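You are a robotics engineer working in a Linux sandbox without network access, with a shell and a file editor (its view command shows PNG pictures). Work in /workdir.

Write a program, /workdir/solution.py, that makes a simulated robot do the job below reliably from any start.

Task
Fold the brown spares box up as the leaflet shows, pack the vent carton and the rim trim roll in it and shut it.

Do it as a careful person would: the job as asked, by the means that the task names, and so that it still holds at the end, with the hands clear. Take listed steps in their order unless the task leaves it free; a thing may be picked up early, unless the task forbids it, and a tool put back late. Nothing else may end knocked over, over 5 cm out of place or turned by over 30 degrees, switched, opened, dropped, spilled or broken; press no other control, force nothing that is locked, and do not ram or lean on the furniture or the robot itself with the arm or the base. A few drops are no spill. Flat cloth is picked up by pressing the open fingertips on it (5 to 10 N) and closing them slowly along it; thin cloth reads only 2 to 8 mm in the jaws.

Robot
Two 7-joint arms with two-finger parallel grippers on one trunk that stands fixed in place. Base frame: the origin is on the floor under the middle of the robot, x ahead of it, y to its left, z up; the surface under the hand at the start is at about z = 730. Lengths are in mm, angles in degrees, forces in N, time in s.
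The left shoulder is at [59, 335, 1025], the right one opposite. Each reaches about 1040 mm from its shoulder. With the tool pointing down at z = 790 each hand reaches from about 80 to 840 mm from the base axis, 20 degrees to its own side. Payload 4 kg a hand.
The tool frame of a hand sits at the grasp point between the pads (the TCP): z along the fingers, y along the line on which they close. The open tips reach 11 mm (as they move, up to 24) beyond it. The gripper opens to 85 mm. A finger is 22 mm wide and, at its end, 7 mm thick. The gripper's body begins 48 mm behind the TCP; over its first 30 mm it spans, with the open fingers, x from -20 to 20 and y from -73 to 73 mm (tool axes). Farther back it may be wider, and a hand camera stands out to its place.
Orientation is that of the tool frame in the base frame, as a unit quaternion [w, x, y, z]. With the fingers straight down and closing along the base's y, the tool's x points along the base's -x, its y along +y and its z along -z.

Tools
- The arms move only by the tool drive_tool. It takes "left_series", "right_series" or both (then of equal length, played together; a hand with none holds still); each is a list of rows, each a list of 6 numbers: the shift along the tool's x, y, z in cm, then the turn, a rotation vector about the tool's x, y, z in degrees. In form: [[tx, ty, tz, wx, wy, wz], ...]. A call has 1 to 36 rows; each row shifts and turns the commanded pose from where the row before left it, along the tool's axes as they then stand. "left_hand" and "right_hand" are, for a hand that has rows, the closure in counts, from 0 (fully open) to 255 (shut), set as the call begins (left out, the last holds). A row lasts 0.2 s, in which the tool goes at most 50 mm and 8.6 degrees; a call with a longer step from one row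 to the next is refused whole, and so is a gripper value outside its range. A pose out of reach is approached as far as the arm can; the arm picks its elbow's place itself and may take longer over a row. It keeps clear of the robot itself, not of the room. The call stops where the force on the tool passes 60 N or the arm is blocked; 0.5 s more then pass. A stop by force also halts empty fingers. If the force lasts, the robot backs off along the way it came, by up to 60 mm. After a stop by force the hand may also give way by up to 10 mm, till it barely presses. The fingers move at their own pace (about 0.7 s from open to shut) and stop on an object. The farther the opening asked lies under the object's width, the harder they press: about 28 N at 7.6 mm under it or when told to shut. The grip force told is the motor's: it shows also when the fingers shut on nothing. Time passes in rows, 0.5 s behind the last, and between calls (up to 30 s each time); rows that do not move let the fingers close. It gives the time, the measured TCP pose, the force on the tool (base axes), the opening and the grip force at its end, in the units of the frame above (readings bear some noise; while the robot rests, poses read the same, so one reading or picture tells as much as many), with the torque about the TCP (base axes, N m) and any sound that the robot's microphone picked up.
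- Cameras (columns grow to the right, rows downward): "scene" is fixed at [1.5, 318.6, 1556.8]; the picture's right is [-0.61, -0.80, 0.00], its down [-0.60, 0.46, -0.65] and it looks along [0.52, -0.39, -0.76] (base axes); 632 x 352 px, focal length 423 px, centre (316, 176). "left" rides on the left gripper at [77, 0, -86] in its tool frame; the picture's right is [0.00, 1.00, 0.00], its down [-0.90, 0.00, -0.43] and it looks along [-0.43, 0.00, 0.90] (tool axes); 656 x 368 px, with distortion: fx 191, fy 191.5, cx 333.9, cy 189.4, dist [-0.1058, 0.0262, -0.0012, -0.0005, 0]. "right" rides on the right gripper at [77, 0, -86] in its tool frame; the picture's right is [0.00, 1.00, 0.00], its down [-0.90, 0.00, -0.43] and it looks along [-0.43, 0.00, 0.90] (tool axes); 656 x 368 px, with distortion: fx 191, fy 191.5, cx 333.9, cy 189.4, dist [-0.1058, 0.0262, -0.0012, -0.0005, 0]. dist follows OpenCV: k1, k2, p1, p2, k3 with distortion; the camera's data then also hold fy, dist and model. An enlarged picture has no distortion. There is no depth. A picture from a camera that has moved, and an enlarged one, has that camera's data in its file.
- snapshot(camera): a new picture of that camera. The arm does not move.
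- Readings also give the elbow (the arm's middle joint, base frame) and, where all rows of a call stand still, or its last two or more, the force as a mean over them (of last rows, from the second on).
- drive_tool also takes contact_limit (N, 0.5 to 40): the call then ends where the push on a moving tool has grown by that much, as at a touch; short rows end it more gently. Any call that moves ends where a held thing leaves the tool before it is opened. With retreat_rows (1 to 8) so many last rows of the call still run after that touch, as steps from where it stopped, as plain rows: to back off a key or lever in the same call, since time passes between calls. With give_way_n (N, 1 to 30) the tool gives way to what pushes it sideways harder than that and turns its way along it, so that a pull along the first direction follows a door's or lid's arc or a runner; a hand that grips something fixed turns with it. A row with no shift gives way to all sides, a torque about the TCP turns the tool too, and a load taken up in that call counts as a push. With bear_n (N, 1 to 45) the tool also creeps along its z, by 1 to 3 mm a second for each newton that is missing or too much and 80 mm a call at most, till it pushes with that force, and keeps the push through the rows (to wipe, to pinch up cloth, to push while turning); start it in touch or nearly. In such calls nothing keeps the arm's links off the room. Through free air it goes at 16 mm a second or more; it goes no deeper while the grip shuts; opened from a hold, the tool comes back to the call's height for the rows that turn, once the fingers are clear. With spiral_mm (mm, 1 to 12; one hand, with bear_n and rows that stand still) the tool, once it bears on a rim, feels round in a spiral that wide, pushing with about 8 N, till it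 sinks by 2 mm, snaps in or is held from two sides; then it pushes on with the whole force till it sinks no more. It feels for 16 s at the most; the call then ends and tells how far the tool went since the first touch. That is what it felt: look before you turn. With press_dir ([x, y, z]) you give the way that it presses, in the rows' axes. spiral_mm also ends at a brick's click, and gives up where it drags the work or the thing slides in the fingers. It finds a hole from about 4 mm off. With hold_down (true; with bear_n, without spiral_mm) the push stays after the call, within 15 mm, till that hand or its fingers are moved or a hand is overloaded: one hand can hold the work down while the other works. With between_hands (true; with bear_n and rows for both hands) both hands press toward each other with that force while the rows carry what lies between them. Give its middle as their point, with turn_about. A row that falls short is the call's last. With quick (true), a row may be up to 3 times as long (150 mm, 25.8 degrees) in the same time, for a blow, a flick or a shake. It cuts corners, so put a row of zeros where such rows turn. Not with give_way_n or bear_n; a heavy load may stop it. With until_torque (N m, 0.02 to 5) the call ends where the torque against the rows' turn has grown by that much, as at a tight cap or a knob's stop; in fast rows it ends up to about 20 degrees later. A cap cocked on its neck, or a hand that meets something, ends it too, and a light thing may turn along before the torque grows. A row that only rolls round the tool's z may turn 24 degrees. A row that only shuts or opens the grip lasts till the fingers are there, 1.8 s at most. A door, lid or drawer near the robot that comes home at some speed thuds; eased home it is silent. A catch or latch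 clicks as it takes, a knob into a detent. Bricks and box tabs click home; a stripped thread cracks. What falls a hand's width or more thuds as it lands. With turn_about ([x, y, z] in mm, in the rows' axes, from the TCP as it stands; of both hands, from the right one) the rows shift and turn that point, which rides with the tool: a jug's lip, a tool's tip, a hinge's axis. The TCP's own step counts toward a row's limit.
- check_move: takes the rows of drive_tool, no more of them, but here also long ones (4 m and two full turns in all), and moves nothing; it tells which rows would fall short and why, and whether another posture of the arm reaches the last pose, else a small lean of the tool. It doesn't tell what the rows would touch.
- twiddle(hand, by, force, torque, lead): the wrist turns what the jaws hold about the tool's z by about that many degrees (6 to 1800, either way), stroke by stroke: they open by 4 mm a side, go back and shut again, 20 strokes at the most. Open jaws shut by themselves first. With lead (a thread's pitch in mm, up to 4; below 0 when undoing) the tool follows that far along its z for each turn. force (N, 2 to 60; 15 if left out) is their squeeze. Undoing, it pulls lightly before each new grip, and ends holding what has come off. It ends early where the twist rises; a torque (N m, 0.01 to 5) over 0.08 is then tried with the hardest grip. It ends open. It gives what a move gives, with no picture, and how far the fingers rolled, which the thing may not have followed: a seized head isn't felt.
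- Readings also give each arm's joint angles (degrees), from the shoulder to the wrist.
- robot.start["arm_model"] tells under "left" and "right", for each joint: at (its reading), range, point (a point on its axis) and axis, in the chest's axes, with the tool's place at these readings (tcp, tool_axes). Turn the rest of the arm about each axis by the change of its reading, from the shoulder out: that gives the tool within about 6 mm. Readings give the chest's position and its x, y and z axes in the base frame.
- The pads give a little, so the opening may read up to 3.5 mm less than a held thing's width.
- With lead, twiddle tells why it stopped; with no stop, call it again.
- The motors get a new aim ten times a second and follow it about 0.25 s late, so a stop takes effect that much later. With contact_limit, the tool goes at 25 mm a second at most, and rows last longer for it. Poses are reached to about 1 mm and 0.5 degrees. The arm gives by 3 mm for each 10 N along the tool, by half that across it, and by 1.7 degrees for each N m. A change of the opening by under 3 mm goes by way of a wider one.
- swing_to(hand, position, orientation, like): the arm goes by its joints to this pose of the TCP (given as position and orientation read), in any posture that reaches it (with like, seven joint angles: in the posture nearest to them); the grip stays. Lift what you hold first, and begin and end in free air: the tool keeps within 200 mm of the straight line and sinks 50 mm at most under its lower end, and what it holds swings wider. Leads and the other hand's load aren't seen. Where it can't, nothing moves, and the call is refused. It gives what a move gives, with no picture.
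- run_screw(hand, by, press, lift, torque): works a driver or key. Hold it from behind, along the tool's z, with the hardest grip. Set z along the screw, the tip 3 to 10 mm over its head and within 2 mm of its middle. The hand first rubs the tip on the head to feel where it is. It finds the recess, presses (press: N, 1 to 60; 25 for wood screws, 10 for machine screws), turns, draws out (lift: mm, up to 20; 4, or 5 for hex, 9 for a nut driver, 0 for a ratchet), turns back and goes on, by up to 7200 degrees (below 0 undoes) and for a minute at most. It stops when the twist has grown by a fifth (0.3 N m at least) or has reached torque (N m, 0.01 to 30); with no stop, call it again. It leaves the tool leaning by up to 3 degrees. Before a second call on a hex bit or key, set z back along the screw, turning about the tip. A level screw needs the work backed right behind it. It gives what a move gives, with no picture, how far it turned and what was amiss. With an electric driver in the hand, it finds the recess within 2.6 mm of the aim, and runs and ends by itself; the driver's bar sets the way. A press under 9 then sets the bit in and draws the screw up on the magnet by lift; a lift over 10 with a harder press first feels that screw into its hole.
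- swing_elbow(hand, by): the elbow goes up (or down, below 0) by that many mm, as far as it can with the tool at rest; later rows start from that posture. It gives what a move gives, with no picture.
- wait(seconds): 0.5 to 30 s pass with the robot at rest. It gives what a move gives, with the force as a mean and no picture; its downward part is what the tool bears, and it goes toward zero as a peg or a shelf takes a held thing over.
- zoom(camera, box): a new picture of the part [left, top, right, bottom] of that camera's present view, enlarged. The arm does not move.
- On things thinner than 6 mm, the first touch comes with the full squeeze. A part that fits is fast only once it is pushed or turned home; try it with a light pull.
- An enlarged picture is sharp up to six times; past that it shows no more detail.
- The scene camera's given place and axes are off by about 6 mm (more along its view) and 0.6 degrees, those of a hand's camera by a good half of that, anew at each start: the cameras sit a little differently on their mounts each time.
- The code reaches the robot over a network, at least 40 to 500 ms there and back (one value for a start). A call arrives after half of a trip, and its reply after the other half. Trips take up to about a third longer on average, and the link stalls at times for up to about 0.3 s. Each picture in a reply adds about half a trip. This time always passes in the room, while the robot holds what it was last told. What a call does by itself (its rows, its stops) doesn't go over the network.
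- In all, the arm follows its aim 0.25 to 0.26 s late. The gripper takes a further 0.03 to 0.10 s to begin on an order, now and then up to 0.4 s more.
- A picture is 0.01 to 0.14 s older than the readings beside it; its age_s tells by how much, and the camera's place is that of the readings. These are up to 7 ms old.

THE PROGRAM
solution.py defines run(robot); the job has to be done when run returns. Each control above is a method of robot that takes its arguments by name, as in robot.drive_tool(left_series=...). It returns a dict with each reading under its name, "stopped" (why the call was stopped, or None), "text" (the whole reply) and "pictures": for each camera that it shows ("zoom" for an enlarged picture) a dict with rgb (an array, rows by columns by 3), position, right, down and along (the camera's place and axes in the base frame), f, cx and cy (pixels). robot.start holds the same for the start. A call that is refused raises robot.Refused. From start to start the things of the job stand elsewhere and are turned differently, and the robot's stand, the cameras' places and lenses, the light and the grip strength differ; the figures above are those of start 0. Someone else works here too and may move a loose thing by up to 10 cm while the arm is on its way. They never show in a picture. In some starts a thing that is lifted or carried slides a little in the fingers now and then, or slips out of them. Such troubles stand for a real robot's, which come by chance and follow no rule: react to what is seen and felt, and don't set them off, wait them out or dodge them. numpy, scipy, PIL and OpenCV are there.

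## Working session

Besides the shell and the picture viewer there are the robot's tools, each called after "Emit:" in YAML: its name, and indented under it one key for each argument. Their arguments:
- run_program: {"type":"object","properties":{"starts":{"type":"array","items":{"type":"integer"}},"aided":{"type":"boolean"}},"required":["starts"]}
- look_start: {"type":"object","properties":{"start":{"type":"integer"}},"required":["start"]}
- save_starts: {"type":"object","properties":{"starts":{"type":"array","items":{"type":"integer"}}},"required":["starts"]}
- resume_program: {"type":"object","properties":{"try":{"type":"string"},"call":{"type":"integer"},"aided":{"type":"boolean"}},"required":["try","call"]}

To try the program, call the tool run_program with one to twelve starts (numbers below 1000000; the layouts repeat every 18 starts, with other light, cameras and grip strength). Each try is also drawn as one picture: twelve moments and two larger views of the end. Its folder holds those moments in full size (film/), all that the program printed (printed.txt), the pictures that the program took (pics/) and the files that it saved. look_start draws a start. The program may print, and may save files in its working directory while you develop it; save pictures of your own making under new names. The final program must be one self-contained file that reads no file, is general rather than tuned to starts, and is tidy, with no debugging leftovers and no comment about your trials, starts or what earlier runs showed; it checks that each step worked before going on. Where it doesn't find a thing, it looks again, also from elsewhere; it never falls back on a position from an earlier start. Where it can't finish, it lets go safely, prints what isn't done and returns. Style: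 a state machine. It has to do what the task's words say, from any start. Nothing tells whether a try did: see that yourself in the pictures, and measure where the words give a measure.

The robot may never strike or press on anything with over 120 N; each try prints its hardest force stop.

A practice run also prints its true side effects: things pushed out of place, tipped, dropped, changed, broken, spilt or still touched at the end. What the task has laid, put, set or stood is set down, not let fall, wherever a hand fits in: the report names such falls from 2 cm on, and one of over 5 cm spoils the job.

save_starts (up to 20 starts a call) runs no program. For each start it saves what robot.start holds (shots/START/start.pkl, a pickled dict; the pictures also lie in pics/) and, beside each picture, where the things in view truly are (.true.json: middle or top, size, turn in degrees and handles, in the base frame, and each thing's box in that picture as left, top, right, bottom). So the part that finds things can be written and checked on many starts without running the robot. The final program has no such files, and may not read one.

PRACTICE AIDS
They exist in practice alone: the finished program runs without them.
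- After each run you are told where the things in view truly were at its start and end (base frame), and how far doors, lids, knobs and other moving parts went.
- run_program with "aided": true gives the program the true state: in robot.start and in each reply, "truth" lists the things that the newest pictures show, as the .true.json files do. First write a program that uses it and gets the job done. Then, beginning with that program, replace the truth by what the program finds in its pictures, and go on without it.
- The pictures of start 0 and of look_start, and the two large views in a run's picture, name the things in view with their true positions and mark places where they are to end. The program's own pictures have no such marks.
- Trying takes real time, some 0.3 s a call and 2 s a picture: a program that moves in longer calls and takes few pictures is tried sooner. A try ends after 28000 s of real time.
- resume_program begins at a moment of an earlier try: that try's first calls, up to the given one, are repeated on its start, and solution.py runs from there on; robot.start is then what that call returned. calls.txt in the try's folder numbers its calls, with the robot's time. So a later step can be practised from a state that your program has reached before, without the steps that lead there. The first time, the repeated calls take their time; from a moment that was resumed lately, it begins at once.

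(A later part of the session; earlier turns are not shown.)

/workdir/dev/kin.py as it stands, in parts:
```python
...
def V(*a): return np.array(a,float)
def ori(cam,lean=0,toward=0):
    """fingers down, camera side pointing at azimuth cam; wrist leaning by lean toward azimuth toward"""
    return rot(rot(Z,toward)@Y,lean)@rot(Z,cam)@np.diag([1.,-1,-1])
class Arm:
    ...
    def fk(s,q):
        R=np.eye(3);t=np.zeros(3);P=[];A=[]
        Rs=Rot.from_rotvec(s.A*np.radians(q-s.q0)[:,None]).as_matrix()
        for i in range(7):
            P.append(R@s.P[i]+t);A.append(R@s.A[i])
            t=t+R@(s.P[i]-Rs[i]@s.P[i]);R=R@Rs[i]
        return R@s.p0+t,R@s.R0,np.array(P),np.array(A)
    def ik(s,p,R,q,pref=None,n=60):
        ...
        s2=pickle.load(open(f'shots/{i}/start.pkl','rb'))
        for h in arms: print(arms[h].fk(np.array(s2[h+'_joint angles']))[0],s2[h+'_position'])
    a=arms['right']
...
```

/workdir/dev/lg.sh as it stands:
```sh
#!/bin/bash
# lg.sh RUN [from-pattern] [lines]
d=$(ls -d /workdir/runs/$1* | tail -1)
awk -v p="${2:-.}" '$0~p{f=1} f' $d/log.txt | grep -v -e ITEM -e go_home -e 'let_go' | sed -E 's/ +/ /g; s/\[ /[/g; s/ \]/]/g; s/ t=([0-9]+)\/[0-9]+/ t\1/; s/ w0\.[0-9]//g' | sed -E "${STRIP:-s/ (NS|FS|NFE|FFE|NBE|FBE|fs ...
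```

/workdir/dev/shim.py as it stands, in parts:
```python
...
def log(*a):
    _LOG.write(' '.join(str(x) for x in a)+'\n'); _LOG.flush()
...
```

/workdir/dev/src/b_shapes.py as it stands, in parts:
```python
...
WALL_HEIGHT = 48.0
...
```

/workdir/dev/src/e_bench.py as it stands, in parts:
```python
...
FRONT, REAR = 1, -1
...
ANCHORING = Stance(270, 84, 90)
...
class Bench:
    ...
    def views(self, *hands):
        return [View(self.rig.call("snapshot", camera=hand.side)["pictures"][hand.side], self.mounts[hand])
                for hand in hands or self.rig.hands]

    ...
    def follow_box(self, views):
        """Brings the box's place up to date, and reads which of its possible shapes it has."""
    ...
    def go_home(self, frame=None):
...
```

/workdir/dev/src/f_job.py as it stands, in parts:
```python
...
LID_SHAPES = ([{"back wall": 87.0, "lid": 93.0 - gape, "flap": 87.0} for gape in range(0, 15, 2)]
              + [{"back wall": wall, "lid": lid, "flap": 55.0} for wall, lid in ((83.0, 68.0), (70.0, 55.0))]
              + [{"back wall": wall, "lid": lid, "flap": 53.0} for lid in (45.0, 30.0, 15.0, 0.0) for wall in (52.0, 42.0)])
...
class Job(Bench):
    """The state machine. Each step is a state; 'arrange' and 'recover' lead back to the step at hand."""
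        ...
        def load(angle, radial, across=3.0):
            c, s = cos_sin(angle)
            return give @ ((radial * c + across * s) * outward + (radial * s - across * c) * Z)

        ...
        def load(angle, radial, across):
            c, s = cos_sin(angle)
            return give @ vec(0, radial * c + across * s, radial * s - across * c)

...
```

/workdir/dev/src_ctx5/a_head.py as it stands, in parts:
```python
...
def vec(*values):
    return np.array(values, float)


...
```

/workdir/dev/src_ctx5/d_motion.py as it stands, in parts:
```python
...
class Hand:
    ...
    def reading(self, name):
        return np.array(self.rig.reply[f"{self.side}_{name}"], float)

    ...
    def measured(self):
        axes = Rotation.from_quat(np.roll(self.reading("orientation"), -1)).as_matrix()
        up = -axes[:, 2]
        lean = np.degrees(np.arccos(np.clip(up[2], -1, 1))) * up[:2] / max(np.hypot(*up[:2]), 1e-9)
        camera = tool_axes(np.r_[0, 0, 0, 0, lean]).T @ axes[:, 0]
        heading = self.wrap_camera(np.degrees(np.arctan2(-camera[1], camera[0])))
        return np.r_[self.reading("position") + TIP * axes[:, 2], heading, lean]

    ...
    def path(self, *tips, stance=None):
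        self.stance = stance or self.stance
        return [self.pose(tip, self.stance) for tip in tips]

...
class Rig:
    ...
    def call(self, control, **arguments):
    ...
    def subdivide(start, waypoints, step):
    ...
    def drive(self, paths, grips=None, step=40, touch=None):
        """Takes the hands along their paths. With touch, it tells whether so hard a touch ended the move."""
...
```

```bash
cd /workdir; W=220 dev/lg.sh 053_start27 'hard to reach' 90 | grep -v 'hardest press'
```

```text
!! SETBACK [317] t554 Misplaced the box is hard to reach
== [317] t554 arrange | FW=89 WT=94 IW=85 BW=42 NW=98 FWg=98 FL=49 box [437.0, -139.0, 731.0] -1.0 0 | est (437.5,-138.3,729.8) -0.9 fw=88 wt=86 iw=94 bw=46 l=-4 f=50 fw=100 nw=99
 [326] t561 LOOK q=0.98 est (437.6,-138.4,729.8) -0.9 fw=88 wt=86 iw=94 bw=45 l=-4 f=49 fw=101 nw=99 | box [437.0, -139.0, 731.0] -1.0 0 FW=89 WT=94 IW=85 BW=42 NW=98 FWg=98 FL=49
 PLACE [430. -110. 729.8] -1
 [327] t563 pull_box r [-0.2 78.9 74.] e[-0.2 0.6 1.] F[-1.1 -0.7 -0.3] w40.0 FW=89 WT=94 IW=85 BW=42? NW=98 FWg=98 FL=49
 [329] t563 LOOK q=0.95 est (437.6,-137.5,729.8) -0.9 fw=88 wt=86 iw=94 bw=45 l=-3 f=48 fw=103 nw=99 | box [437.0, -139.0, 731.0] -1.0 0 FW=89 WT=94 IW=85 BW=42? NW=98 FWg=98 FL=49
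 [330] t565 pull_box r [-0.4 79.4 64.4] e[-0.4 1.1 1.4] F[0.9 -0.2 -0.3] w40.0 FW=89 WT=94 IW=85 BW=42? NW=98 FWg=98? FL=49
 [331] t567 pull_box r [-0.6 78.8 32.9] e[-0.6 0.5 -0.1] F[-0.7 0. -0.6] w40.0 FW=89 WT=94 IW=85 BW=42? NW=98 FWg=98? FL=49
 [332] t568 pull_box r [-0.5 78.8 33.1] e[-0.5 0.5 0.1] F[-0.6 -0.3 -0.7] w9.6 FW=90 WT=94 IW=86 BW=42? NW=98 FWg=98? FL=49
 [333] t570 pull_box r [-7.3 52.1 33.1] e[-0.5 1.2 0.1] F[0.2 0.1 -0.1] w9.6 l [9.2 -197.7 229.7] e[0. -0.1 -0.3] F[-0. -0.1 0.5] FW=90 WT=94 IW=86 BW=42? NW=98 FWg=98? FL=49
 [334] t571 pull_box r [-0.6 79.5 33.] e[-0.6 1.2 -0.] F[0.4 0.7 0.7] w30.6 FW=89 WT=93 IW=86 BW=42? NW=98 FWg=98? FL=49
 [335] t572 pull_box r [-0.8 78.7 93.4] e[-0.8 0.4 0.4] F[0.5 0.7 1.] w30.6 FW=89 WT=93 IW=86 BW=42? NW=98 FWg=98 FL=49
 [340] t576 LOOK q=0.97 est (430.0,-110.2,729.8) -0.3 fw=88 wt=86 iw=94 bw=45 l=-5 f=50 fw=101 nw=99 | box [429.0, -111.0, 731.0] 0.0 0 FW=89 WT=93 IW=86 BW=41 NW=98 FWg=98 FL=49
== [340] t576 shut the lid | FW=89 WT=93 IW=86 BW=41 NW=98 FWg=98 FL=49 box [429.0, -111.0, 731.0] 0.0 0 | est (430.0,-110.2,729.8) -0.3 fw=88 wt=86 iw=94 bw=45 l=-5 f=50 fw=101 nw=99
 [344] t578 LOOK q=0.96 est (430.0,-110.2,729.8) -0.3 fw=88 wt=86 iw=94 bw=45 l=-5 f=50 fw=101 nw=99 | box [429.0, -111.0, 731.0] 0.0 0 FW=89 WT=93 IW=86 BW=41 NW=98 FWg=98 FL=49
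 PLACE [430. -110. 729.8] -1
 TEXT the right upper arm leant on something, up to 60 N
 TEXT stopped in row 21 (right hand): the arm was blocked (upper arm on something outside); the commanded pose is now the measured one
 [345] t585 tuck_flap r [-15.2 105.9 139.4] e[0. 0. 0.] F[0.3 1.2 -0.1] l [21. -198.4 259.] e[0. 0. 0.] F[0.4 0.2 0.3] FW=89 WT=93 IW=86 BW=41? NW=98 FWg=98 FL=49
!! SETBACK [345] t585 Setback stopped in row 21 (right hand): the arm was blocked (upper arm on something outside); the commanded pose is now the measured one
== [345] t585 recover | FW=89 WT=93 IW=86 BW=41? NW=98 FWg=98 FL=49 box [429.0, -111.0, 731.0] 0.0 0 | est (430.0,-110.2,729.8) -0.3 fw=88 wt=86 iw=94 bw=45 l=-5 f=50 fw=101 nw=99
== [349] t591 shut the lid | FW=89 WT=93 IW=86 BW=41? NW=98 FWg=98 FL=49 box [429.0, -111.0, 731.0] 0.0 0 | est (430.0,-110.2,729.8) -0.3 fw=88 wt=86 iw=94 bw=45 l=-5 f=50 fw=101 nw=99
 [354] t595 LOOK q=0.96 est (430.2,-110.2,729.8) -0.2 fw=88 wt=86 iw=94 bw=45 l=-4 f=50 fw=100 nw=98 | box [429.0, -111.0, 731.0] 0.0 0 FW=89 WT=93 IW=86 BW=41 NW=98 FWg=98 FL=49
 PLACE [430. -110. 729.8] -1
 TEXT the right upper arm leant on something, up to 57 N
 TEXT stopped in row 21 (right hand): the arm was blocked (upper arm on something outside); the commanded pose is now the measured one
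 [355] t602 tuck_flap r [-13.7 86.6 110.4] e[0. 0. 0.] F[-0.4 0.3 -1.2] l [19.9 -198.8 259.5] e[0. 0. 0.] F[-0.3 0.4 0.5] FW=89 WT=93 IW=86 BW=41? NW=98 FWg=98 FL=49
!! SETBACK [355] t602 Setback stopped in row 21 (right hand): the arm was blocked (upper arm on something outside); the commanded pose is now the measured one
== [355] t602 recover | FW=89 WT=93 IW=86 BW=41? NW=98 FWg=98 FL=49 box [429.0, -111.0, 731.0] 0.0 0 | est (430.2,-110.2,729.8) -0.2 fw=88 wt=86 iw=94 bw=45 l=-4 f=50 fw=100 nw=98
== [359] t608 shut the lid | FW=89 WT=93 IW=86 BW=41? NW=98 FWg=98 FL=49 box [429.0, -111.0, 731.0] 0.0 0 | est (430.2,-110.2,729.8) -0.2 fw=88 wt=86 iw=94 bw=45 l=-4 f=50 fw=100 nw=98
 [364] t613 LOOK q=0.96 est (429.9,-110.4,729.8) -0.2 fw=88 wt=86 iw=94 bw=45 l=-4 f=50 fw=100 nw=99 | box [429.0, -111.0, 731.0] 0.0 0 FW=89 WT=93 IW=86 BW=41 NW=98 FWg=98 FL=49
 PLACE [430. -110. 729.8] -1
 [365] t619 tuck_flap r [-18.2 75.3 100.] e[-0.2 0.3 1.] F[-0.2 0.1 0.5] l [18.6 -198.8 258.8] e[-1.4 1.2 -1.2] F[0.2 0.6 -0.2] FW=89 WT=93 IW=86 BW=41? NW=98 FWg=98? FL=49
 TEXT the right upper arm leant on something, up to 20 N
 [366] t621 hold_down r [-17.5 75.7 68.4] e[0.5 0.7 0.4] F[-0.9 0.2 -0.1] FW=89 WT=93 IW=86 BW=41? NW=98 FWg=98? FL=49
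 TEXT the right upper arm leant on something, up to 36 N
 [367] t623 hold_down r [-17.3 73.7 58.6] e[-1.2 -4.5 15.8] F[0.4 2.4 26.5] FW=91 WT=93 IW=86 BW=41 NW=98 FWg=98? FL=49
 [368] t623 LOOK q=0.98 est (429.9,-109.8,729.8) -0.3 fw=88 wt=86 iw=94 bw=45 l=-4 f=50 fw=100 nw=98 | box [429.0, -111.0, 731.0] 0.0 0 FW=91 WT=93 IW=86 BW=41 NW=98 FWg=98? FL=49
 TEXT the right upper arm leant on something, up to 36 N
 TEXT the right upper arm leant on something, up to 36 N
 [370] t633 tuck_flap l [10.7 -290.2 121.3] e[0.7 -0.2 1.3] F[-0.6 -0.4 0.9] FW=91 WT=93 IW=86 BW=41? NW=98 FWg=98 FL=49
 TEXT the right upper arm leant on something, up to 34 N
 [371] t639 tuck_flap l [9.6 1.8 144.1] e[-0.4 -0. 1.3] F[-0. -0.6 0.2] FW=91 WT=93 IW=86 BW=91 LID=44 NW=98 FWg=98 FL=49
 TEXT the right upper arm leant on something, up to 33 N
 [372] t641 tuck_flap l [9.4 23.2 117.5] e[-0.6 0.8 0.4] F[-0.6 0.8 0.9] FW=91 WT=93 IW=86 BW=91 LID=58 NW=98 FWg=98 FL=49
 TEXT the right upper arm leant on something, up to 33 N
 [373] t644 tuck_flap l [17.9 80.1 121.5] e[-0.1 -0.1 0.2] F[0.3 -0.5 0.8] FW=91 WT=93 IW=86 BW=90 LID=59 NW=98 FWg=98 FL=49
 TEXT the right upper arm leant on something, up to 33 N
 [374] t648 tuck_flap l [18. 71.7 84.8] e[-1.3 4. 3.7] F[-2.3 5.5 3.6] FW=90 WT=93 IW=86 BW=85 LID=74 NW=98 FWg=97 FL=104
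 TEXT the right upper arm leant on something, up to 32 N
 [375] t652 tuck_flap l [19. 80.5 48.4] e[-0.3 5. 4.1] F[-0.4 5.9 3.3] FW=90 WT=93 IW=86 BW=86 LID=86 NW=96 FWg=96 FL=97
 TEXT the right upper arm leant on something, up to 33 N
 [376] t654 tuck_flap l [17.9 94.8 50.7] e[-0.1 0.4 0.7] F[0.4 -0. 0.2] FW=90 WT=94 IW=86 BW=86 LID=86 NW=96 FWg=96 FL=91
 TEXT the right upper arm leant on something, up to 33 N
 [377] t656 tuck_flap l [17.8 98.9 110.7] e[-0.2 0.4 0.6] F[0.2 -0.1 -0.3] FW=90 WT=94 IW=86 BW=86 LID=86 NW=96 FWg=96 FL=91
 TEXT the right upper arm leant on something, up to 43 N
 [378] t659 tuck_flap r [-16. 134.8 78.9] e[1. 0.9 0.3] F[-0.1 1.5 1.3] FW=89 WT=93 IW=86 BW=86 LID=85 NW=96 FWg=96 FL=90
 [379] t661 tuck_flap r [-15.7 172.5 198.7] e[1.3 -1.4 0.1] F[-0.1 -0.6 -0.6] l [20. 1.3 229.9] e[0. 1.3 -0.1] F[-0.2 0.1 0.2] FW=89 WT=93 IW=86 BW=86 LID=85 NW=96 FWg=96 FL=90
```

```bash
cd /workdir; ls runs/053_start27 runs/053_start27/film | head -60; sed -n '343,347p;364,368p' runs/053_start27/calls.txt | cut -c1-300
```

```text
runs/053_start27:
calls.txt
film
film.png
log.txt
pics
printed.txt
solution.py
state_100.pkl
state_122.pkl
state_144.pkl
state_15.pkl
state_183.pkl
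state_203.pkl
state_224.pkl
state_247.pkl
state_268.pkl
state_27.pkl
state_290.pkl
state_312.pkl
state_340.pkl
state_349.pkl
state_359.pkl
state_5.pkl
state_57.pkl
state_78.pkl

runs/053_start27/film:
00_0s.png
01_26s.png
02_53s.png
03_82s.png
04_124s.png
05_170s.png
06_217s.png
07_277s.png
08_348s.png
09_456s.png
10_570s.png
11_688s.png
343 578.6 s snapshot
344 578.8 s snapshot
345 584.8 s drive_tool
346 585.8 s drive_tool
347 586.6 s drive_tool
364 613.2 s snapshot
365 619.2 s drive_tool
366 621.2 s drive_tool
367 622.6 s drive_tool
368 622.7 s snapshot
```

View /workdir/runs/053_start27/film.png

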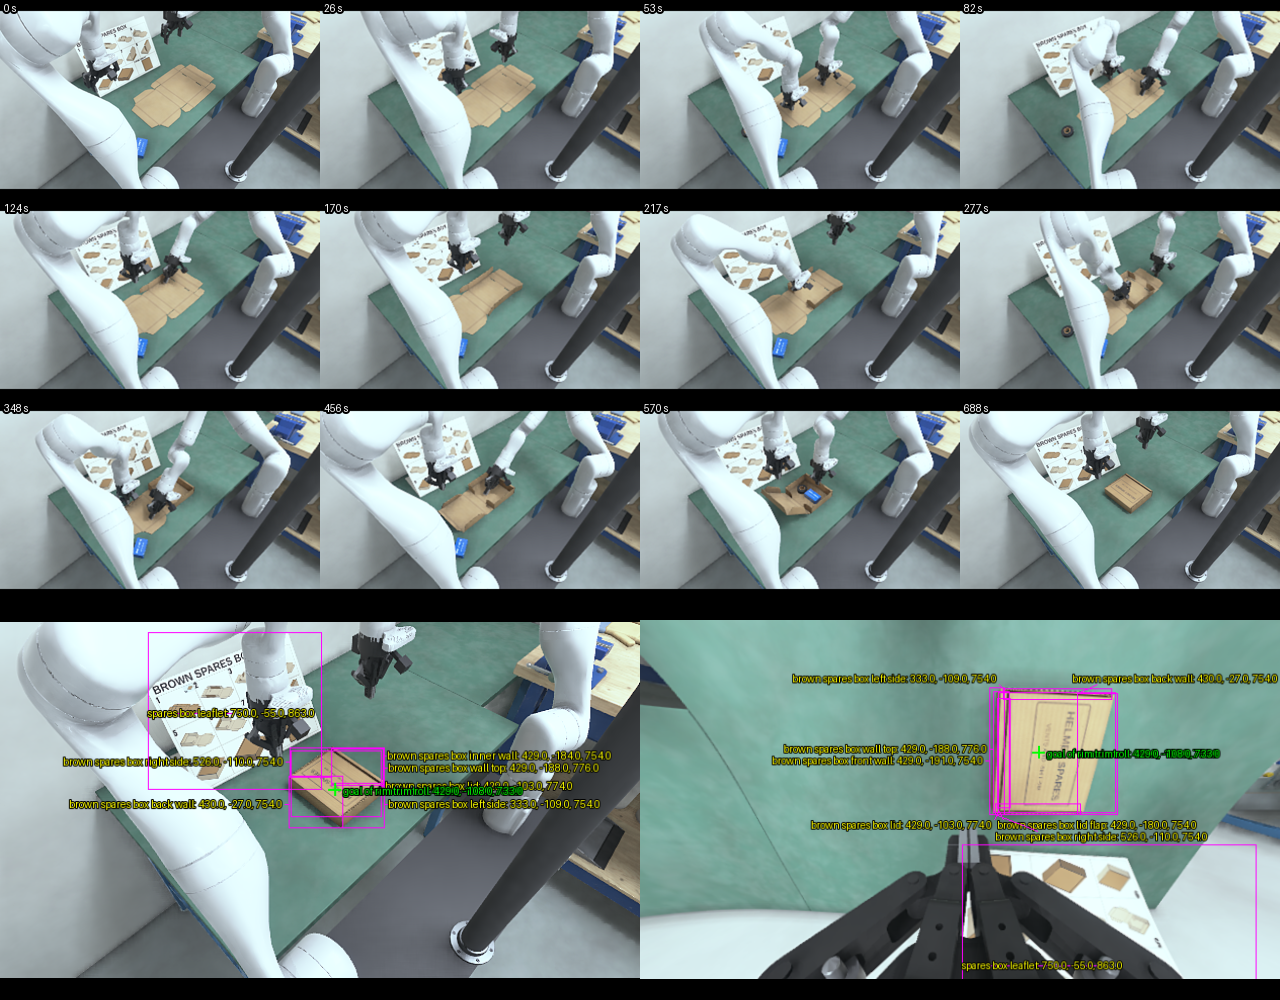

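```bash
cd /workdir; ls dev; python3 - <<'E'
import pickle,numpy as np
np.set_printoptions(precision=2,suppress=True)
s=pickle.load(open('shots/9/start.pkl','rb'))
for side in('left','right'):
    m=s['arm_model'][side]
    for k,v in m.items(): print(side,k,np.array(v))
print(s['right_elbow'],s['chest position'])
E
```

```text
col.py
ed.py
err.py
exp1.py
fitc.py
geo.py
kin.py
lg.sh
lib0.py
lib1.py
lib2.py
m1.py
mk.py
mont.py
o12.png
o6.png
o9.png
ops.py
shim.py
sm.sh
src
src_ctx5
t1.py
t10.py
t11.py
t12.py
t2.py
t3.py
t4.py
t5.py
t6.py
t7.py
t8.py
t9.py
top.py
top12.npy
top6.npy
top9.npy
vlib.py
x1.py
x2.py
x3.py
x4.py
left at [  7.51  34.98 -29.74  76.67  17.32  72.82 142.12]
left range [[-175.  175.]
 [-126.  126.]
 [-175.  175.]
 [   2.  145.]
 [-175.  175.]
 [-117.  117.]
 [-175.  175.]]
left point [[  60.   330.  -128.4]
 [  60.7  335.3    0. ]
 [ 181.1  325.9  172.4]
 [ 297.4  305.   346.6]
 [ 451.3  177.6  286.8]
 [ 531.1  115.4  255.5]
 [ 531.   115.3   88. ]]
left axis [[ 0.    0.   -1.  ]
 [ 0.13  0.99  0.  ]
 [ 0.57 -0.07  0.82]
 [ 0.52  0.81 -0.28]
 [ 0.75 -0.59 -0.3 ]
 [ 0.61  0.79  0.  ]
 [ 0.    0.   -1.  ]]
left slides [False False False False False False False]
left tcp [531.  115.3 -54. ]
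left tool_axes [[-1. -0.  0.]
 [-0.  1.  0.]
 [ 0.  0. -1.]]
right at [-39.1   39.41 -82.53  91.78  39.29  83.83 133.73]
right range [[-175.  175.]
 [-126.  126.]
 [-175.  175.]
 [   2.  145.]
 [-175.  175.]
 [-117.  117.]
 [-175.  175.]]
right point [[  60.  -330.  -128.4]
 [  56.6 -334.2    0. ]
 [ 156.2 -423.4  162.5]
 [ 256.6 -503.9  329.1]
 [ 396.7 -350.4  310.9]
 [ 469.4 -274.2  299.6]
 [ 469.4 -274.   132.2]]
right axis [[ 0.    0.    1.  ]
 [ 0.63  0.78  0.  ]
 [-0.49  0.4  -0.77]
 [-0.51  0.58  0.63]
 [-0.69 -0.72  0.11]
 [-0.72  0.69 -0.  ]
 [-0.   -0.    1.  ]]
right slides [False False False False False False False]
right tcp [ 469.5 -274.    -9.9]
right tool_axes [[-1.  0. -0.]
 [ 0.  1.  0.]
 [ 0.  0. -1.]]
[257.1, -506.0, 1354.6] [-0.1, -0.0, 1024.8]
```

```bash
cd /workdir; cat dev/mk.py; cat dev/kin.py | head -60; cat > dev/x5.py <<'E'

def _exp(self):
    rig=self.rig; holder=self.hand[FRONT]
    def rep(tag):
        for h in rig.hands: log(tag,h.side,'tip',h.measured(),'elbow',h.reading('elbow'),'J',h.reading('joint angles'))
    self.shapes=LID_SHAPES; self.go_home(); self.follow_box(self.views()); rep('home')
    top = vec(-18, 75, WALL_HEIGHT + 11)
    poses=rig.subdivide(holder.aim,holder.path(top + (0, 40, 110), top + 40 * Z, stance=ANCHORING),40)
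    log(len(poses))
    for i in range(0,len(poses),4):
        try: rig.drive({holder:poses[i:i+4]})
        except Setback as e: log(e); break
        finally: rep(f'row {i}')
    rig.call('snapshot',camera='scene')
    raise SystemExit
Job.shut_lid=_exp
E
python3 dev/mk.py resume=runs/053_start27/state_340.pkl add=dev/x5.py
```

```text
"""mk.py [final] [resume=STATEFILE] [stop=STATE]"""
import sys,glob,zlib,base64
s=''.join(open(f).read() for f in sorted(glob.glob('/workdir/dev/src/*.py')))
if 'final' not in sys.argv:
    s+=open('/workdir/dev/shim.py').read()
    for a in sys.argv[1:]:
        k,_,v=a.partition('=')
        if k=='resume': s+='_RESUME=%r\n'%base64.b64encode(zlib.compress(open(v,'rb').read())).decode()
        if k=='stop': s+='_STOP=%r\n'%v
        if k=='add': s+=open(v).read()
open('/workdir/solution.py','w').write(s); compile(s,'solution.py','exec'); print(len(s.split('\n')),'lines',len(s),'bytes')
import numpy as np,pickle
from scipy.spatial.transform import Rotation as Rot
np.set_printoptions(precision=0,suppress=True,linewidth=200)
X,Y,Z=np.eye(3)
def rot(axis,deg):
    a=np.array(axis,float); return Rot.from_rotvec(a/np.linalg.norm(a)*np.radians(deg)).as_matrix()
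def V(*a): return np.array(a,float)
def ori(cam,lean=0,toward=0):
    """fingers down, camera side pointing at azimuth cam; wrist leaning by lean toward azimuth toward"""
    return rot(rot(Z,toward)@Y,lean)@rot(Z,cam)@np.diag([1.,-1,-1])
class Arm:
    def __init__(s,start,h):
        m=start['arm_model'][h]; C=np.array(start['chest axes']).T; o=np.array(start['chest position'])
        s.q0=np.array(m['at']); s.lim=np.array(m['range']); s.P=np.array(m['point'])@C.T+o; s.A=np.array(m['axis'])@C.T
        s.A/=np.linalg.norm(s.A,axis=1)[:,None]
        s.p0=C@np.array(m['tcp'])+o; s.R0=C@np.array(m['tool_axes']).T; s.sg=1 if h=='left' else -1
    def fk(s,q):
        R=np.eye(3);t=np.zeros(3);P=[];A=[]
        Rs=Rot.from_rotvec(s.A*np.radians(q-s.q0)[:,None]).as_matrix()
        for i in range(7):
            P.append(R@s.P[i]+t);A.append(R@s.A[i])
            t=t+R@(s.P[i]-Rs[i]@s.P[i]);R=R@Rs[i]
        return R@s.p0+t,R@s.R0,np.array(P),np.array(A)
    def ik(s,p,R,q,pref=None,n=60):
        q=np.array(q,float)
        for it in range(n):
            p1,R1,P,A=s.fk(q)
            e=np.r_[(p-p1)/300,Rot.from_matrix(R@R1.T).as_rotvec()]
            J=np.vstack([np.cross(A,p1-P).T/300,A.T])
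            Ji=J.T@np.linalg.inv(J@J.T+1e-4*np.eye(6))
            d=Ji@e
            if pref is not None and it<n-8:
                g=np.radians(pref-q)*np.array([1,1,1,1,1,1,0]); d+=0.5*(g-Ji@J@g)
            d*=min(1,0.4/(np.abs(d).max()+1e-9))
            q=np.clip(q+np.degrees(d),s.lim[:,0],s.lim[:,1])
            if pref is None and np.abs(e).max()<1e-4: break
        p1,R1,P,A=s.fk(q)
        return q,np.linalg.norm(p-p1)+300*np.linalg.norm(Rot.from_matrix(R@R1.T).as_rotvec()),P
if __name__=='__main__':
    st=pickle.load(open('shots/0/start.pkl','rb'))
    arms={h:Arm(st,h) for h in('left','right')}
    for i in (1,4,12):
        s2=pickle.load(open(f'shots/{i}/start.pkl','rb'))
        for h in arms: print(arms[h].fk(np.array(s2[h+'_joint angles']))[0],s2[h+'_position'])
    a=arms['right']
    for pref in (V(-10,31,-45,82,22,77,0),V(-20,60,-70,85,50,80,0)):
      for p in [(230,0),(230,-150),(230,-300),(370,100),(450,0),(450,-300),(670,0),(670,-150),(670,-300),(300,-550),(650,-550)]:
        q,e,P=a.ik(V(*p,754),ori(90),pref+V(0,0,0,0,0,0,50),pref)
        print(p,q,round(e),P[3],P[5])
1711 lines 400675 bytes
```

Emit:
resume_program:
  try: "053_start27"
  call: 340
  aided: true

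```text
start 27: the program ran to its end; ended at 593 s after 16 calls; force stops 0; side effects: none; picture: runs/054_start27/film.png
truly, at the start (base frame, mm): brown spares box middle [417.0, -218.0, 731.0], turned 0.0 degrees; vent carton middle [295.0, 208.0, 744.0], turned -58.0 degrees; brown spares box inside top [417.0, -216.0, 733.0], turned 0.0 degrees; rim trim roll middle [468.0, 262.0, 740.0], turned 7.0 degrees; brown spares box right side middle [536.0, -217.0, 731.0], turned to 0.0 degrees (shut 90.0, open 0.0); brown spares box lid flap middle [415.0, 80.0, 731.0], turned to 0.0 degrees (shut 90.0, open 0.0); brown spares box right back ear middle [535.0, -114.0, 731.0], turned to 0.0 degrees (shut 90.0, open 0.0); brown spares box right front ear middle [536.0, -324.0, 731.0], turned to -0.0 degrees (shut 90.0, open 0.0); brown spares box back wall middle [416.0, -114.0, 731.0], turned to -0.0 degrees (shut 90.0, open 0.0); brown spares box front wall middle [417.0, -322.0, 731.0], turned to -0.0 degrees (shut 90.0, open 0.0); brown spares box right lid wing middle [525.0, -11.0, 731.0], turned to 0.0 degrees (shut 90.0, open 0.0); brown spares box wall top middle [418.0, -348.0, 731.0], turned to -0.0 degrees (shut 90.0, open 0.0); brown spares box lid middle [416.0, -15.0, 731.0], turned to 0.0 degrees (shut 90.0, open 0.0); brown spares box inner wall middle [418.0, -374.0, 731.0], turned to 0.0 degrees (shut 90.0, open 0.0); brown spares box left side middle [298.0, -219.0, 731.0], turned to 0.0 degrees (shut 90.0, open 0.0); spares box leaflet middle [750.0, -55.0, 863.0], turned -96.0 degrees
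truly, at the end (base frame, mm): brown spares box middle [428.0, -111.0, 731.0], turned 0.0 degrees; vent carton middle [395.0, -102.0, 747.0], turned -179.0 degrees; brown spares box inside top [428.0, -109.0, 733.0], turned 0.0 degrees; rim trim roll middle [473.0, -101.0, 743.0], turned 8.0 degrees; brown spares box wall top middle [428.0, -189.0, 776.0], turned to 92.1 degrees (shut 90.0, open 0.0); brown spares box front wall middle [428.0, -193.0, 754.0], turned to 89.4 degrees (shut 90.0, open 0.0); brown spares box inner wall middle [428.0, -185.0, 754.0], turned to 87.0 degrees (shut 90.0, open 0.0); brown spares box left front ear middle [360.0, -189.0, 754.0], turned to 89.6 degrees (shut 90.0, open 0.0); brown spares box left side middle [331.0, -110.0, 754.0], turned to 89.8 degrees (shut 90.0, open 0.0); brown spares box right side middle [525.0, -111.0, 754.0], turned to 89.8 degrees (shut 90.0, open 0.0); brown spares box left back ear middle [357.0, -31.0, 754.0], turned to 88.1 degrees (shut 90.0, open 0.0); brown spares box right lid wing middle [518.0, 95.0, 749.0], turned to 98.8 degrees (shut 90.0, open 0.0); brown spares box right back ear middle [499.0, -31.0, 754.0], turned to 85.6 degrees (shut 90.0, open 0.0); brown spares box lid middle [429.0, 93.0, 731.0], turned to -0.0 degrees (shut 90.0, open 0.0); brown spares box back wall middle [428.0, -6.0, 731.0], turned to 0.0 degrees (shut 90.0, open 0.0); brown spares box lid flap middle [429.0, 187.0, 732.0], turned to 0.2 degrees (shut 90.0, open 0.0)
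truly, parts that move: brown spares box right side turns from 90 (shut) to 0 (open) degrees: 0 at the start, 0 to 146.4 on the way, 89.8 at the end; brown spares box lid flap turns from 90 (shut) to 0 (open) degrees: 0 at the start, 0 to 0.7 on the way, 0.2 at the end; brown spares box right back ear turns from 90 (shut) to 0 (open) degrees: 0 at the start, -27.9 to 166.9 on the way, 85.6 at the end; brown spares box right front ear turns from 90 (shut) to 0 (open) degrees: -0 at the start, -27.9 to 165.3 on the way, 89.6 at the end; brown spares box back wall turns from 90 (shut) to 0 (open) degrees: -0 at the start, -2.2 to 0.2 on the way, 0 at the end; brown spares box front wall turns from 90 (shut) to 0 (open) degrees: -0 at the start, -0.1 to 92 on the way, 89.4 at the end; brown spares box right lid wing turns from 90 (shut) to 0 (open) degrees: 0 at the start, -0.1 to 172 on the way, 98.8 at the end; brown spares box wall top turns from 90 (shut) to 0 (open) degrees: -0 at the start, -0 to 97.6 on the way, 92.1 at the end
```

```bash
cd /workdir; sed -E 's/ +/ /g' runs/054_start27/log.txt | grep -e '^row' -e '^home' -e TEXT -e stopped | grep -v ' left tip' | cut -c1-220; ls runs/054_start27/pics
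```

```text
home right tip [ 450. -240.1 960.2 179.7 -0. -0. ] elbow [ 229.6 -440.9 1396.1] J [-30.6 29.5 -64.9 98. 28.1 70.8 138.7]
row 0 right tip [ 442.2 -236.7 946. 159.9 0.1 -18.6] elbow [ 197.8 -500.9 1380.3] J [-48.3 32.4 -69. 104.5 14.3 58.1 136.9]
row 4 right tip [ 432.7 -233.2 932. 140. -0.4 -37.3] elbow [ 186.2 -577.6 1342.4] J [-60.6 42.4 -70.5 110.3 2.8 50.1 135.4]
row 8 right tip [ 423.4 -230.7 918.3 119.9 0.1 -56. ] elbow [ 193.3 -652.8 1258.7] J [-66.2 57. -67.1 112.1 -6. 48.9 132.7]
row 12 right tip [ 415.1 -226.3 904.6 99.8 -0.1 -74.8] elbow [ 196.9 -703.1 1161.7] J [-68.4 72.2 -60.5 111.2 -14.5 52. 130.5]
 TEXT the right upper arm leant on something, up to 62 N
 TEXT hardest press of base, trunk or arm so far: 61 N
 TEXT stopped in row 4 (right hand): the arm was blocked (upper arm on something outside); the commanded pose is now the measured one
stopped in row 4 (right hand): the arm was blocked (upper arm on something outside); the commanded pose is now the measured one
row 16 right tip [ 414.2 -214.5 869.4 90. -1.1 -82.1] elbow [ 212.1 -716.8 1092.4] J [-67.3 81.9 -55.6 109.7 -16.1 51.8 129.9]
383_right.json
383_right.png
392_left.json
392_left.png
393_right.json
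393_right.png
399_scene.json
399_scene.png
```

View /workdir/runs/054_start27/pics/399_scene.png

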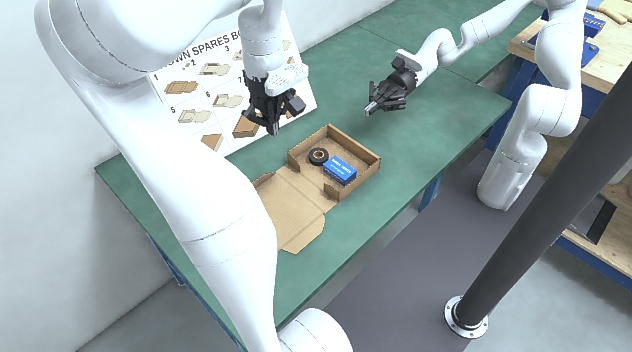

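View /workdir/runs/054_start27/film.png

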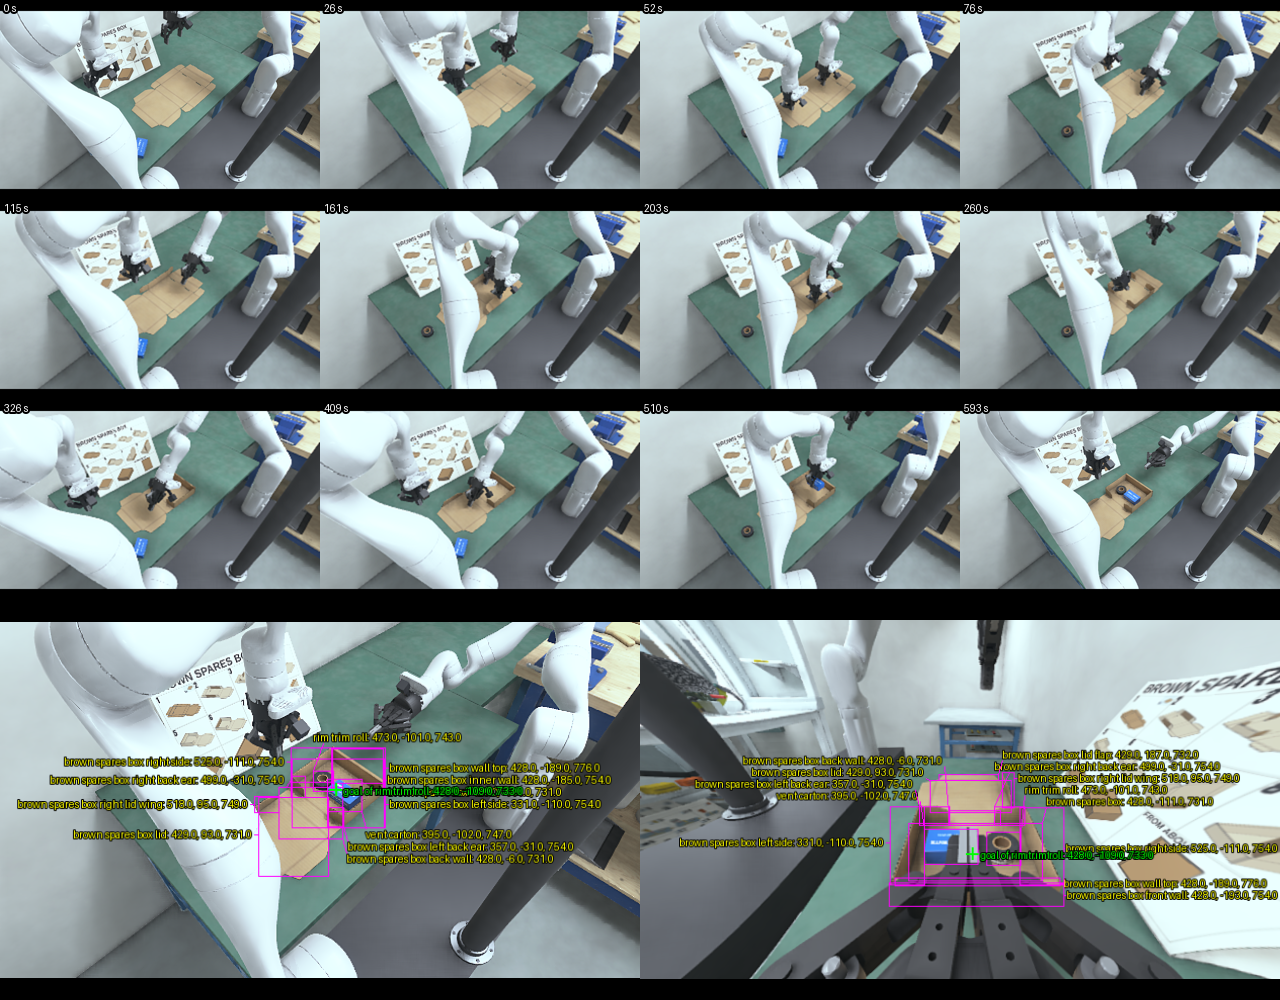

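```bash
cd /workdir; python3 - <<'E'
from PIL import Image, ImageDraw
import glob
W,H=474,264
im=Image.new('RGB',(W*3,H*6))
for i in range(18):
    f=glob.glob(f'shots/{i}/pics/*scene.png')[0]
    t=Image.open(f).resize((W,H)); ImageDraw.Draw(t).text((5,5),str(i),fill=(255,0,0)); im.paste(t,((i%3)*W,(i//3)*H))
im.save('m2.png')
E
```

```text
(no output)
```

View /workdir/m2.png

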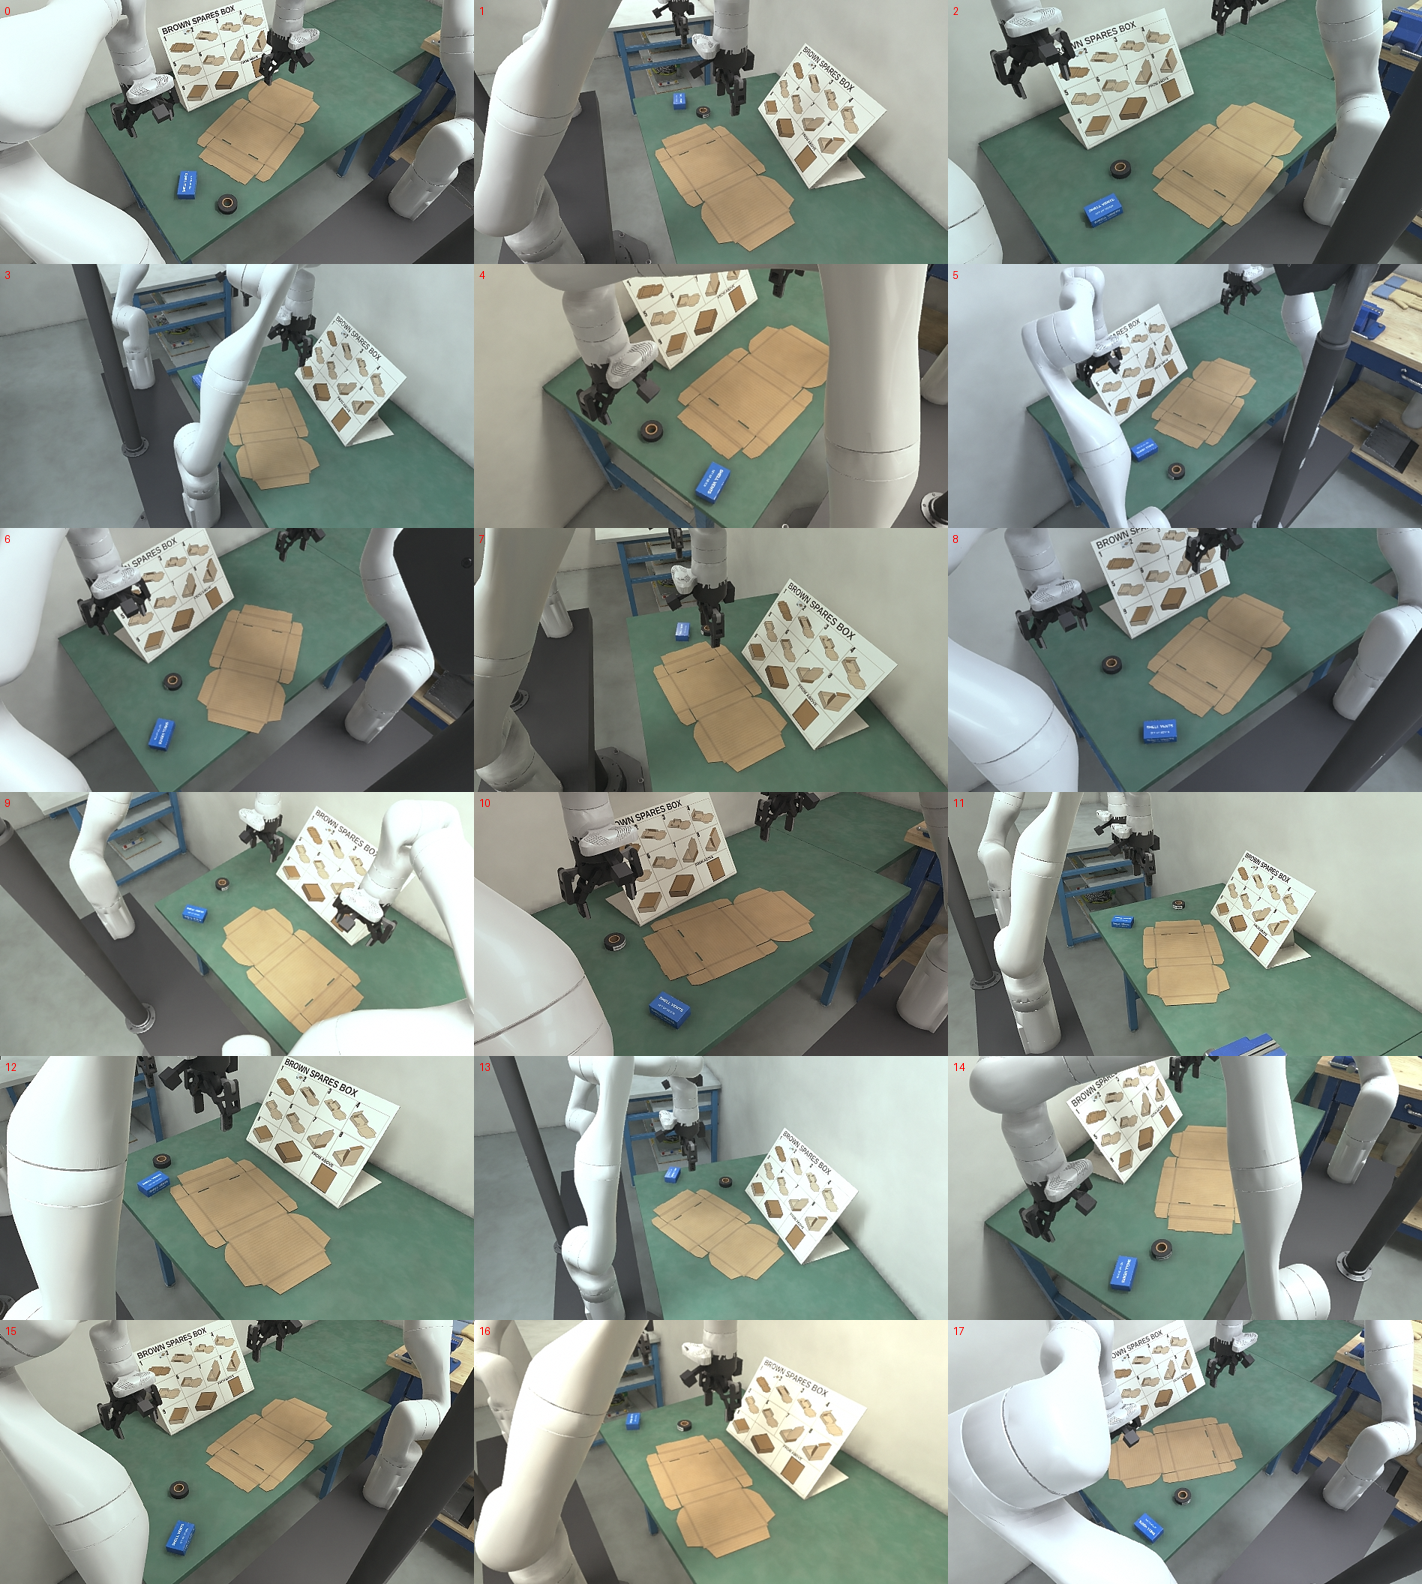

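```bash
cd /workdir; cat > dev/t13.py <<'E'
import sys; sys.path.insert(0,'dev')
from kin import *
st=pickle.load(open('shots/9/start.pkl','rb'))
POST=V(-17, 27, -60, 67, 23, 99, 143)
for h,sg in(('left',1),('right',-1)):
  a=Arm(st,h)
  for bx,by in((430,110),(430,-60),(390,60),(500,100),(380,150),(450,-190)):
    R=ori(270*sg,84,90*sg)
    R0=ori(180); p0=V(bx+20,sg*(by+130),730+230+24)
    q0,e0,P0=a.ik(p0,R0,POST,POST)
    for pref in (POST,V(-10,50,-30,100,-40,80,120)):
        tip=V(bx-18,sg*(by+115),730+169); p=tip-24*R[:,2]
        q,e,P=a.ik(p,R,q0,pref,120)
        dev=0;low=1e9
        for t in np.linspace(0,1,21):
            pp=a.fk(q0+(q-q0)*t)[0]; dev=max(dev,np.linalg.norm(np.cross(pp-p0,p-p0))/np.linalg.norm(p-p0)); low=min(low,pp[2])
        tip=V(bx-18,sg*(by+75),730+45); q2,e2,P2=a.ik(tip-24*R[:,2],R,q)
        print(h,bx,by,q,round(e),'elbow',P[3],'dev',round(dev),round(low),'| down',q2,round(e2),P2[3])
E
python3 dev/t13.py
```

```text
left 430 110 [-61.  70. -42. 109. -34.  63. 145.] 0 elbow [ 247.  677. 1173.] dev 36 901 | down [-55.  87. -37. 105. -31.  54. 154.] 0 [ 295.  678. 1053.]
left 430 110 [-42.  60. -13. 110. -52.  81. 165.] 0 elbow [ 327.  577. 1236.] dev 77 902 | down [-38.  78. -13. 105. -54.  72. 175.] 0 [ 380.  588. 1114.]
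left 430 -60 [-54.  95. -73. 121.  -2.  22. 108.] 0 elbow [300. 674. 994.] dev 25 853 | down [-49. 110. -64. 112.   6.  20. 117.] 0 [313. 636. 884.]
left 430 -60 [-24.  61. -21. 122. -75.  67. 175.] 6 elbow [ 391.  487. 1231.] dev 131 902 | down [-37.  92. -43. 112. -59.  35. 175.] 0 [ 393.  587. 1012.]
left 390 60 [-56.  67. -37. 121. -44.  57. 158.] 0 elbow [ 270.  654. 1192.] dev 49 902 | down [-50.  86. -33. 115. -43.  48. 169.] 0 [ 323.  657. 1055.]
left 390 60 [-38.  59. -11. 121. -57.  76. 175.] 0 elbow [ 340.  557. 1243.] dev 91 902 | down [-46.  84. -27. 115. -50.  53. 175.] 0 [ 346.  634. 1075.]
left 500 100 [-57.  76. -50.  98. -29.  62. 133.] 0 elbow [ 275.  675. 1133.] dev 35 891 | down [-52.  91. -45.  93. -25.  56. 141.] 0 [ 316.  664. 1025.]
left 500 100 [-39.  63. -18.  99. -54.  82. 155.] 0 elbow [ 348.  568. 1217.] dev 78 902 | down [-34.  79. -17.  94. -55.  74. 164.] 0 [ 397.  568. 1106.]
left 380 150 [-66.  67. -35. 113. -31.  69. 150.] 0 elbow [ 211.  684. 1196.] dev 25 902 | down [-61.  84. -31. 108. -29.  58. 159.] 0 [ 259.  698. 1072.]
left 380 150 [-47.  59.  -8. 113. -45.  85. 170.] 0 elbow [ 301.  598. 1242.] dev 58 902 | down [-48.  78. -14. 109. -45.  70. 175.] 0 [ 332.  639. 1112.]
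left 450 -190 [-34. 100. -79. 116.  19.   6.  86.] 0 elbow [400. 569. 958.] dev 39 807 | down [-30. 117. -74. 106.  27.   8.  94.] 0 [383. 526. 840.]
left 450 -190 [ -6.  62. -24. 117. -95.  63. 175.] 21 elbow [ 427.  377. 1224.] dev 176 902 | down [  32.   78.   19.  108. -117.  103.  175.] 6 [ 414.  118. 1108.]
right 430 110 [-61.  70. -42. 109. -34.  63. 145.] 0 elbow [ 247. -677. 1173.] dev 36 901 | down [-55.  87. -37. 105. -31.  54. 154.] 0 [ 295. -678. 1053.]
right 430 110 [-42.  60. -13. 110. -52.  82. 165.] 0 elbow [ 328. -577. 1236.] dev 77 902 | down [-38.  78. -13. 105. -54.  72. 175.] 0 [ 380. -588. 1114.]
right 430 -60 [-54.  95. -73. 121.  -2.  22. 108.] 0 elbow [ 300. -674.  994.] dev 24 853 | down [-49. 110. -64. 112.   6.  20. 117.] 0 [ 313. -636.  884.]
right 430 -60 [-25.  61. -21. 122. -75.  66. 175.] 7 elbow [ 391. -487. 1231.] dev 131 902 | down [-37.  92. -43. 112. -59.  35. 175.] 0 [ 393. -587. 1012.]
right 390 60 [-56.  67. -37. 121. -44.  57. 158.] 0 elbow [ 270. -654. 1192.] dev 49 902 | down [-50.  86. -33. 115. -43.  48. 169.] 0 [ 323. -657. 1055.]
right 390 60 [-38.  59. -11. 121. -57.  76. 175.] 0 elbow [ 340. -557. 1243.] dev 91 902 | down [-46.  84. -27. 115. -50.  53. 175.] 0 [ 346. -635. 1074.]
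right 500 100 [-57.  76. -50.  98. -29.  62. 133.] 0 elbow [ 275. -675. 1133.] dev 35 891 | down [-52.  91. -45.  93. -25.  56. 141.] 0 [ 316. -664. 1025.]
right 500 100 [-39.  63. -18.  99. -54.  82. 155.] 0 elbow [ 348. -568. 1218.] dev 78 902 | down [-34.  79. -17.  94. -55.  74. 164.] 0 [ 397. -568. 1106.]
right 380 150 [-66.  67. -35. 113. -31.  69. 150.] 0 elbow [ 211. -684. 1196.] dev 25 902 | down [-61.  84. -31. 108. -29.  58. 159.] 0 [ 259. -698. 1072.]
right 380 150 [-47.  59.  -8. 113. -45.  85. 170.] 0 elbow [ 301. -598. 1242.] dev 57 902 | down [-48.  78. -14. 109. -45.  70. 175.] 0 [ 332. -639. 1112.]
right 450 -190 [-34. 100. -79. 116.  19.   6.  86.] 0 elbow [ 400. -569.  958.] dev 39 807 | down [-30. 117. -74. 106.  27.   8.  94.] 0 [ 383. -526.  840.]
right 450 -190 [ -6.  62. -24. 117. -95.  63. 175.] 21 elbow [ 427. -377. 1225.] dev 176 902 | down [  32.   78.   19.  108. -117.  103.  175.] 6 [ 414. -118. 1108.]
```

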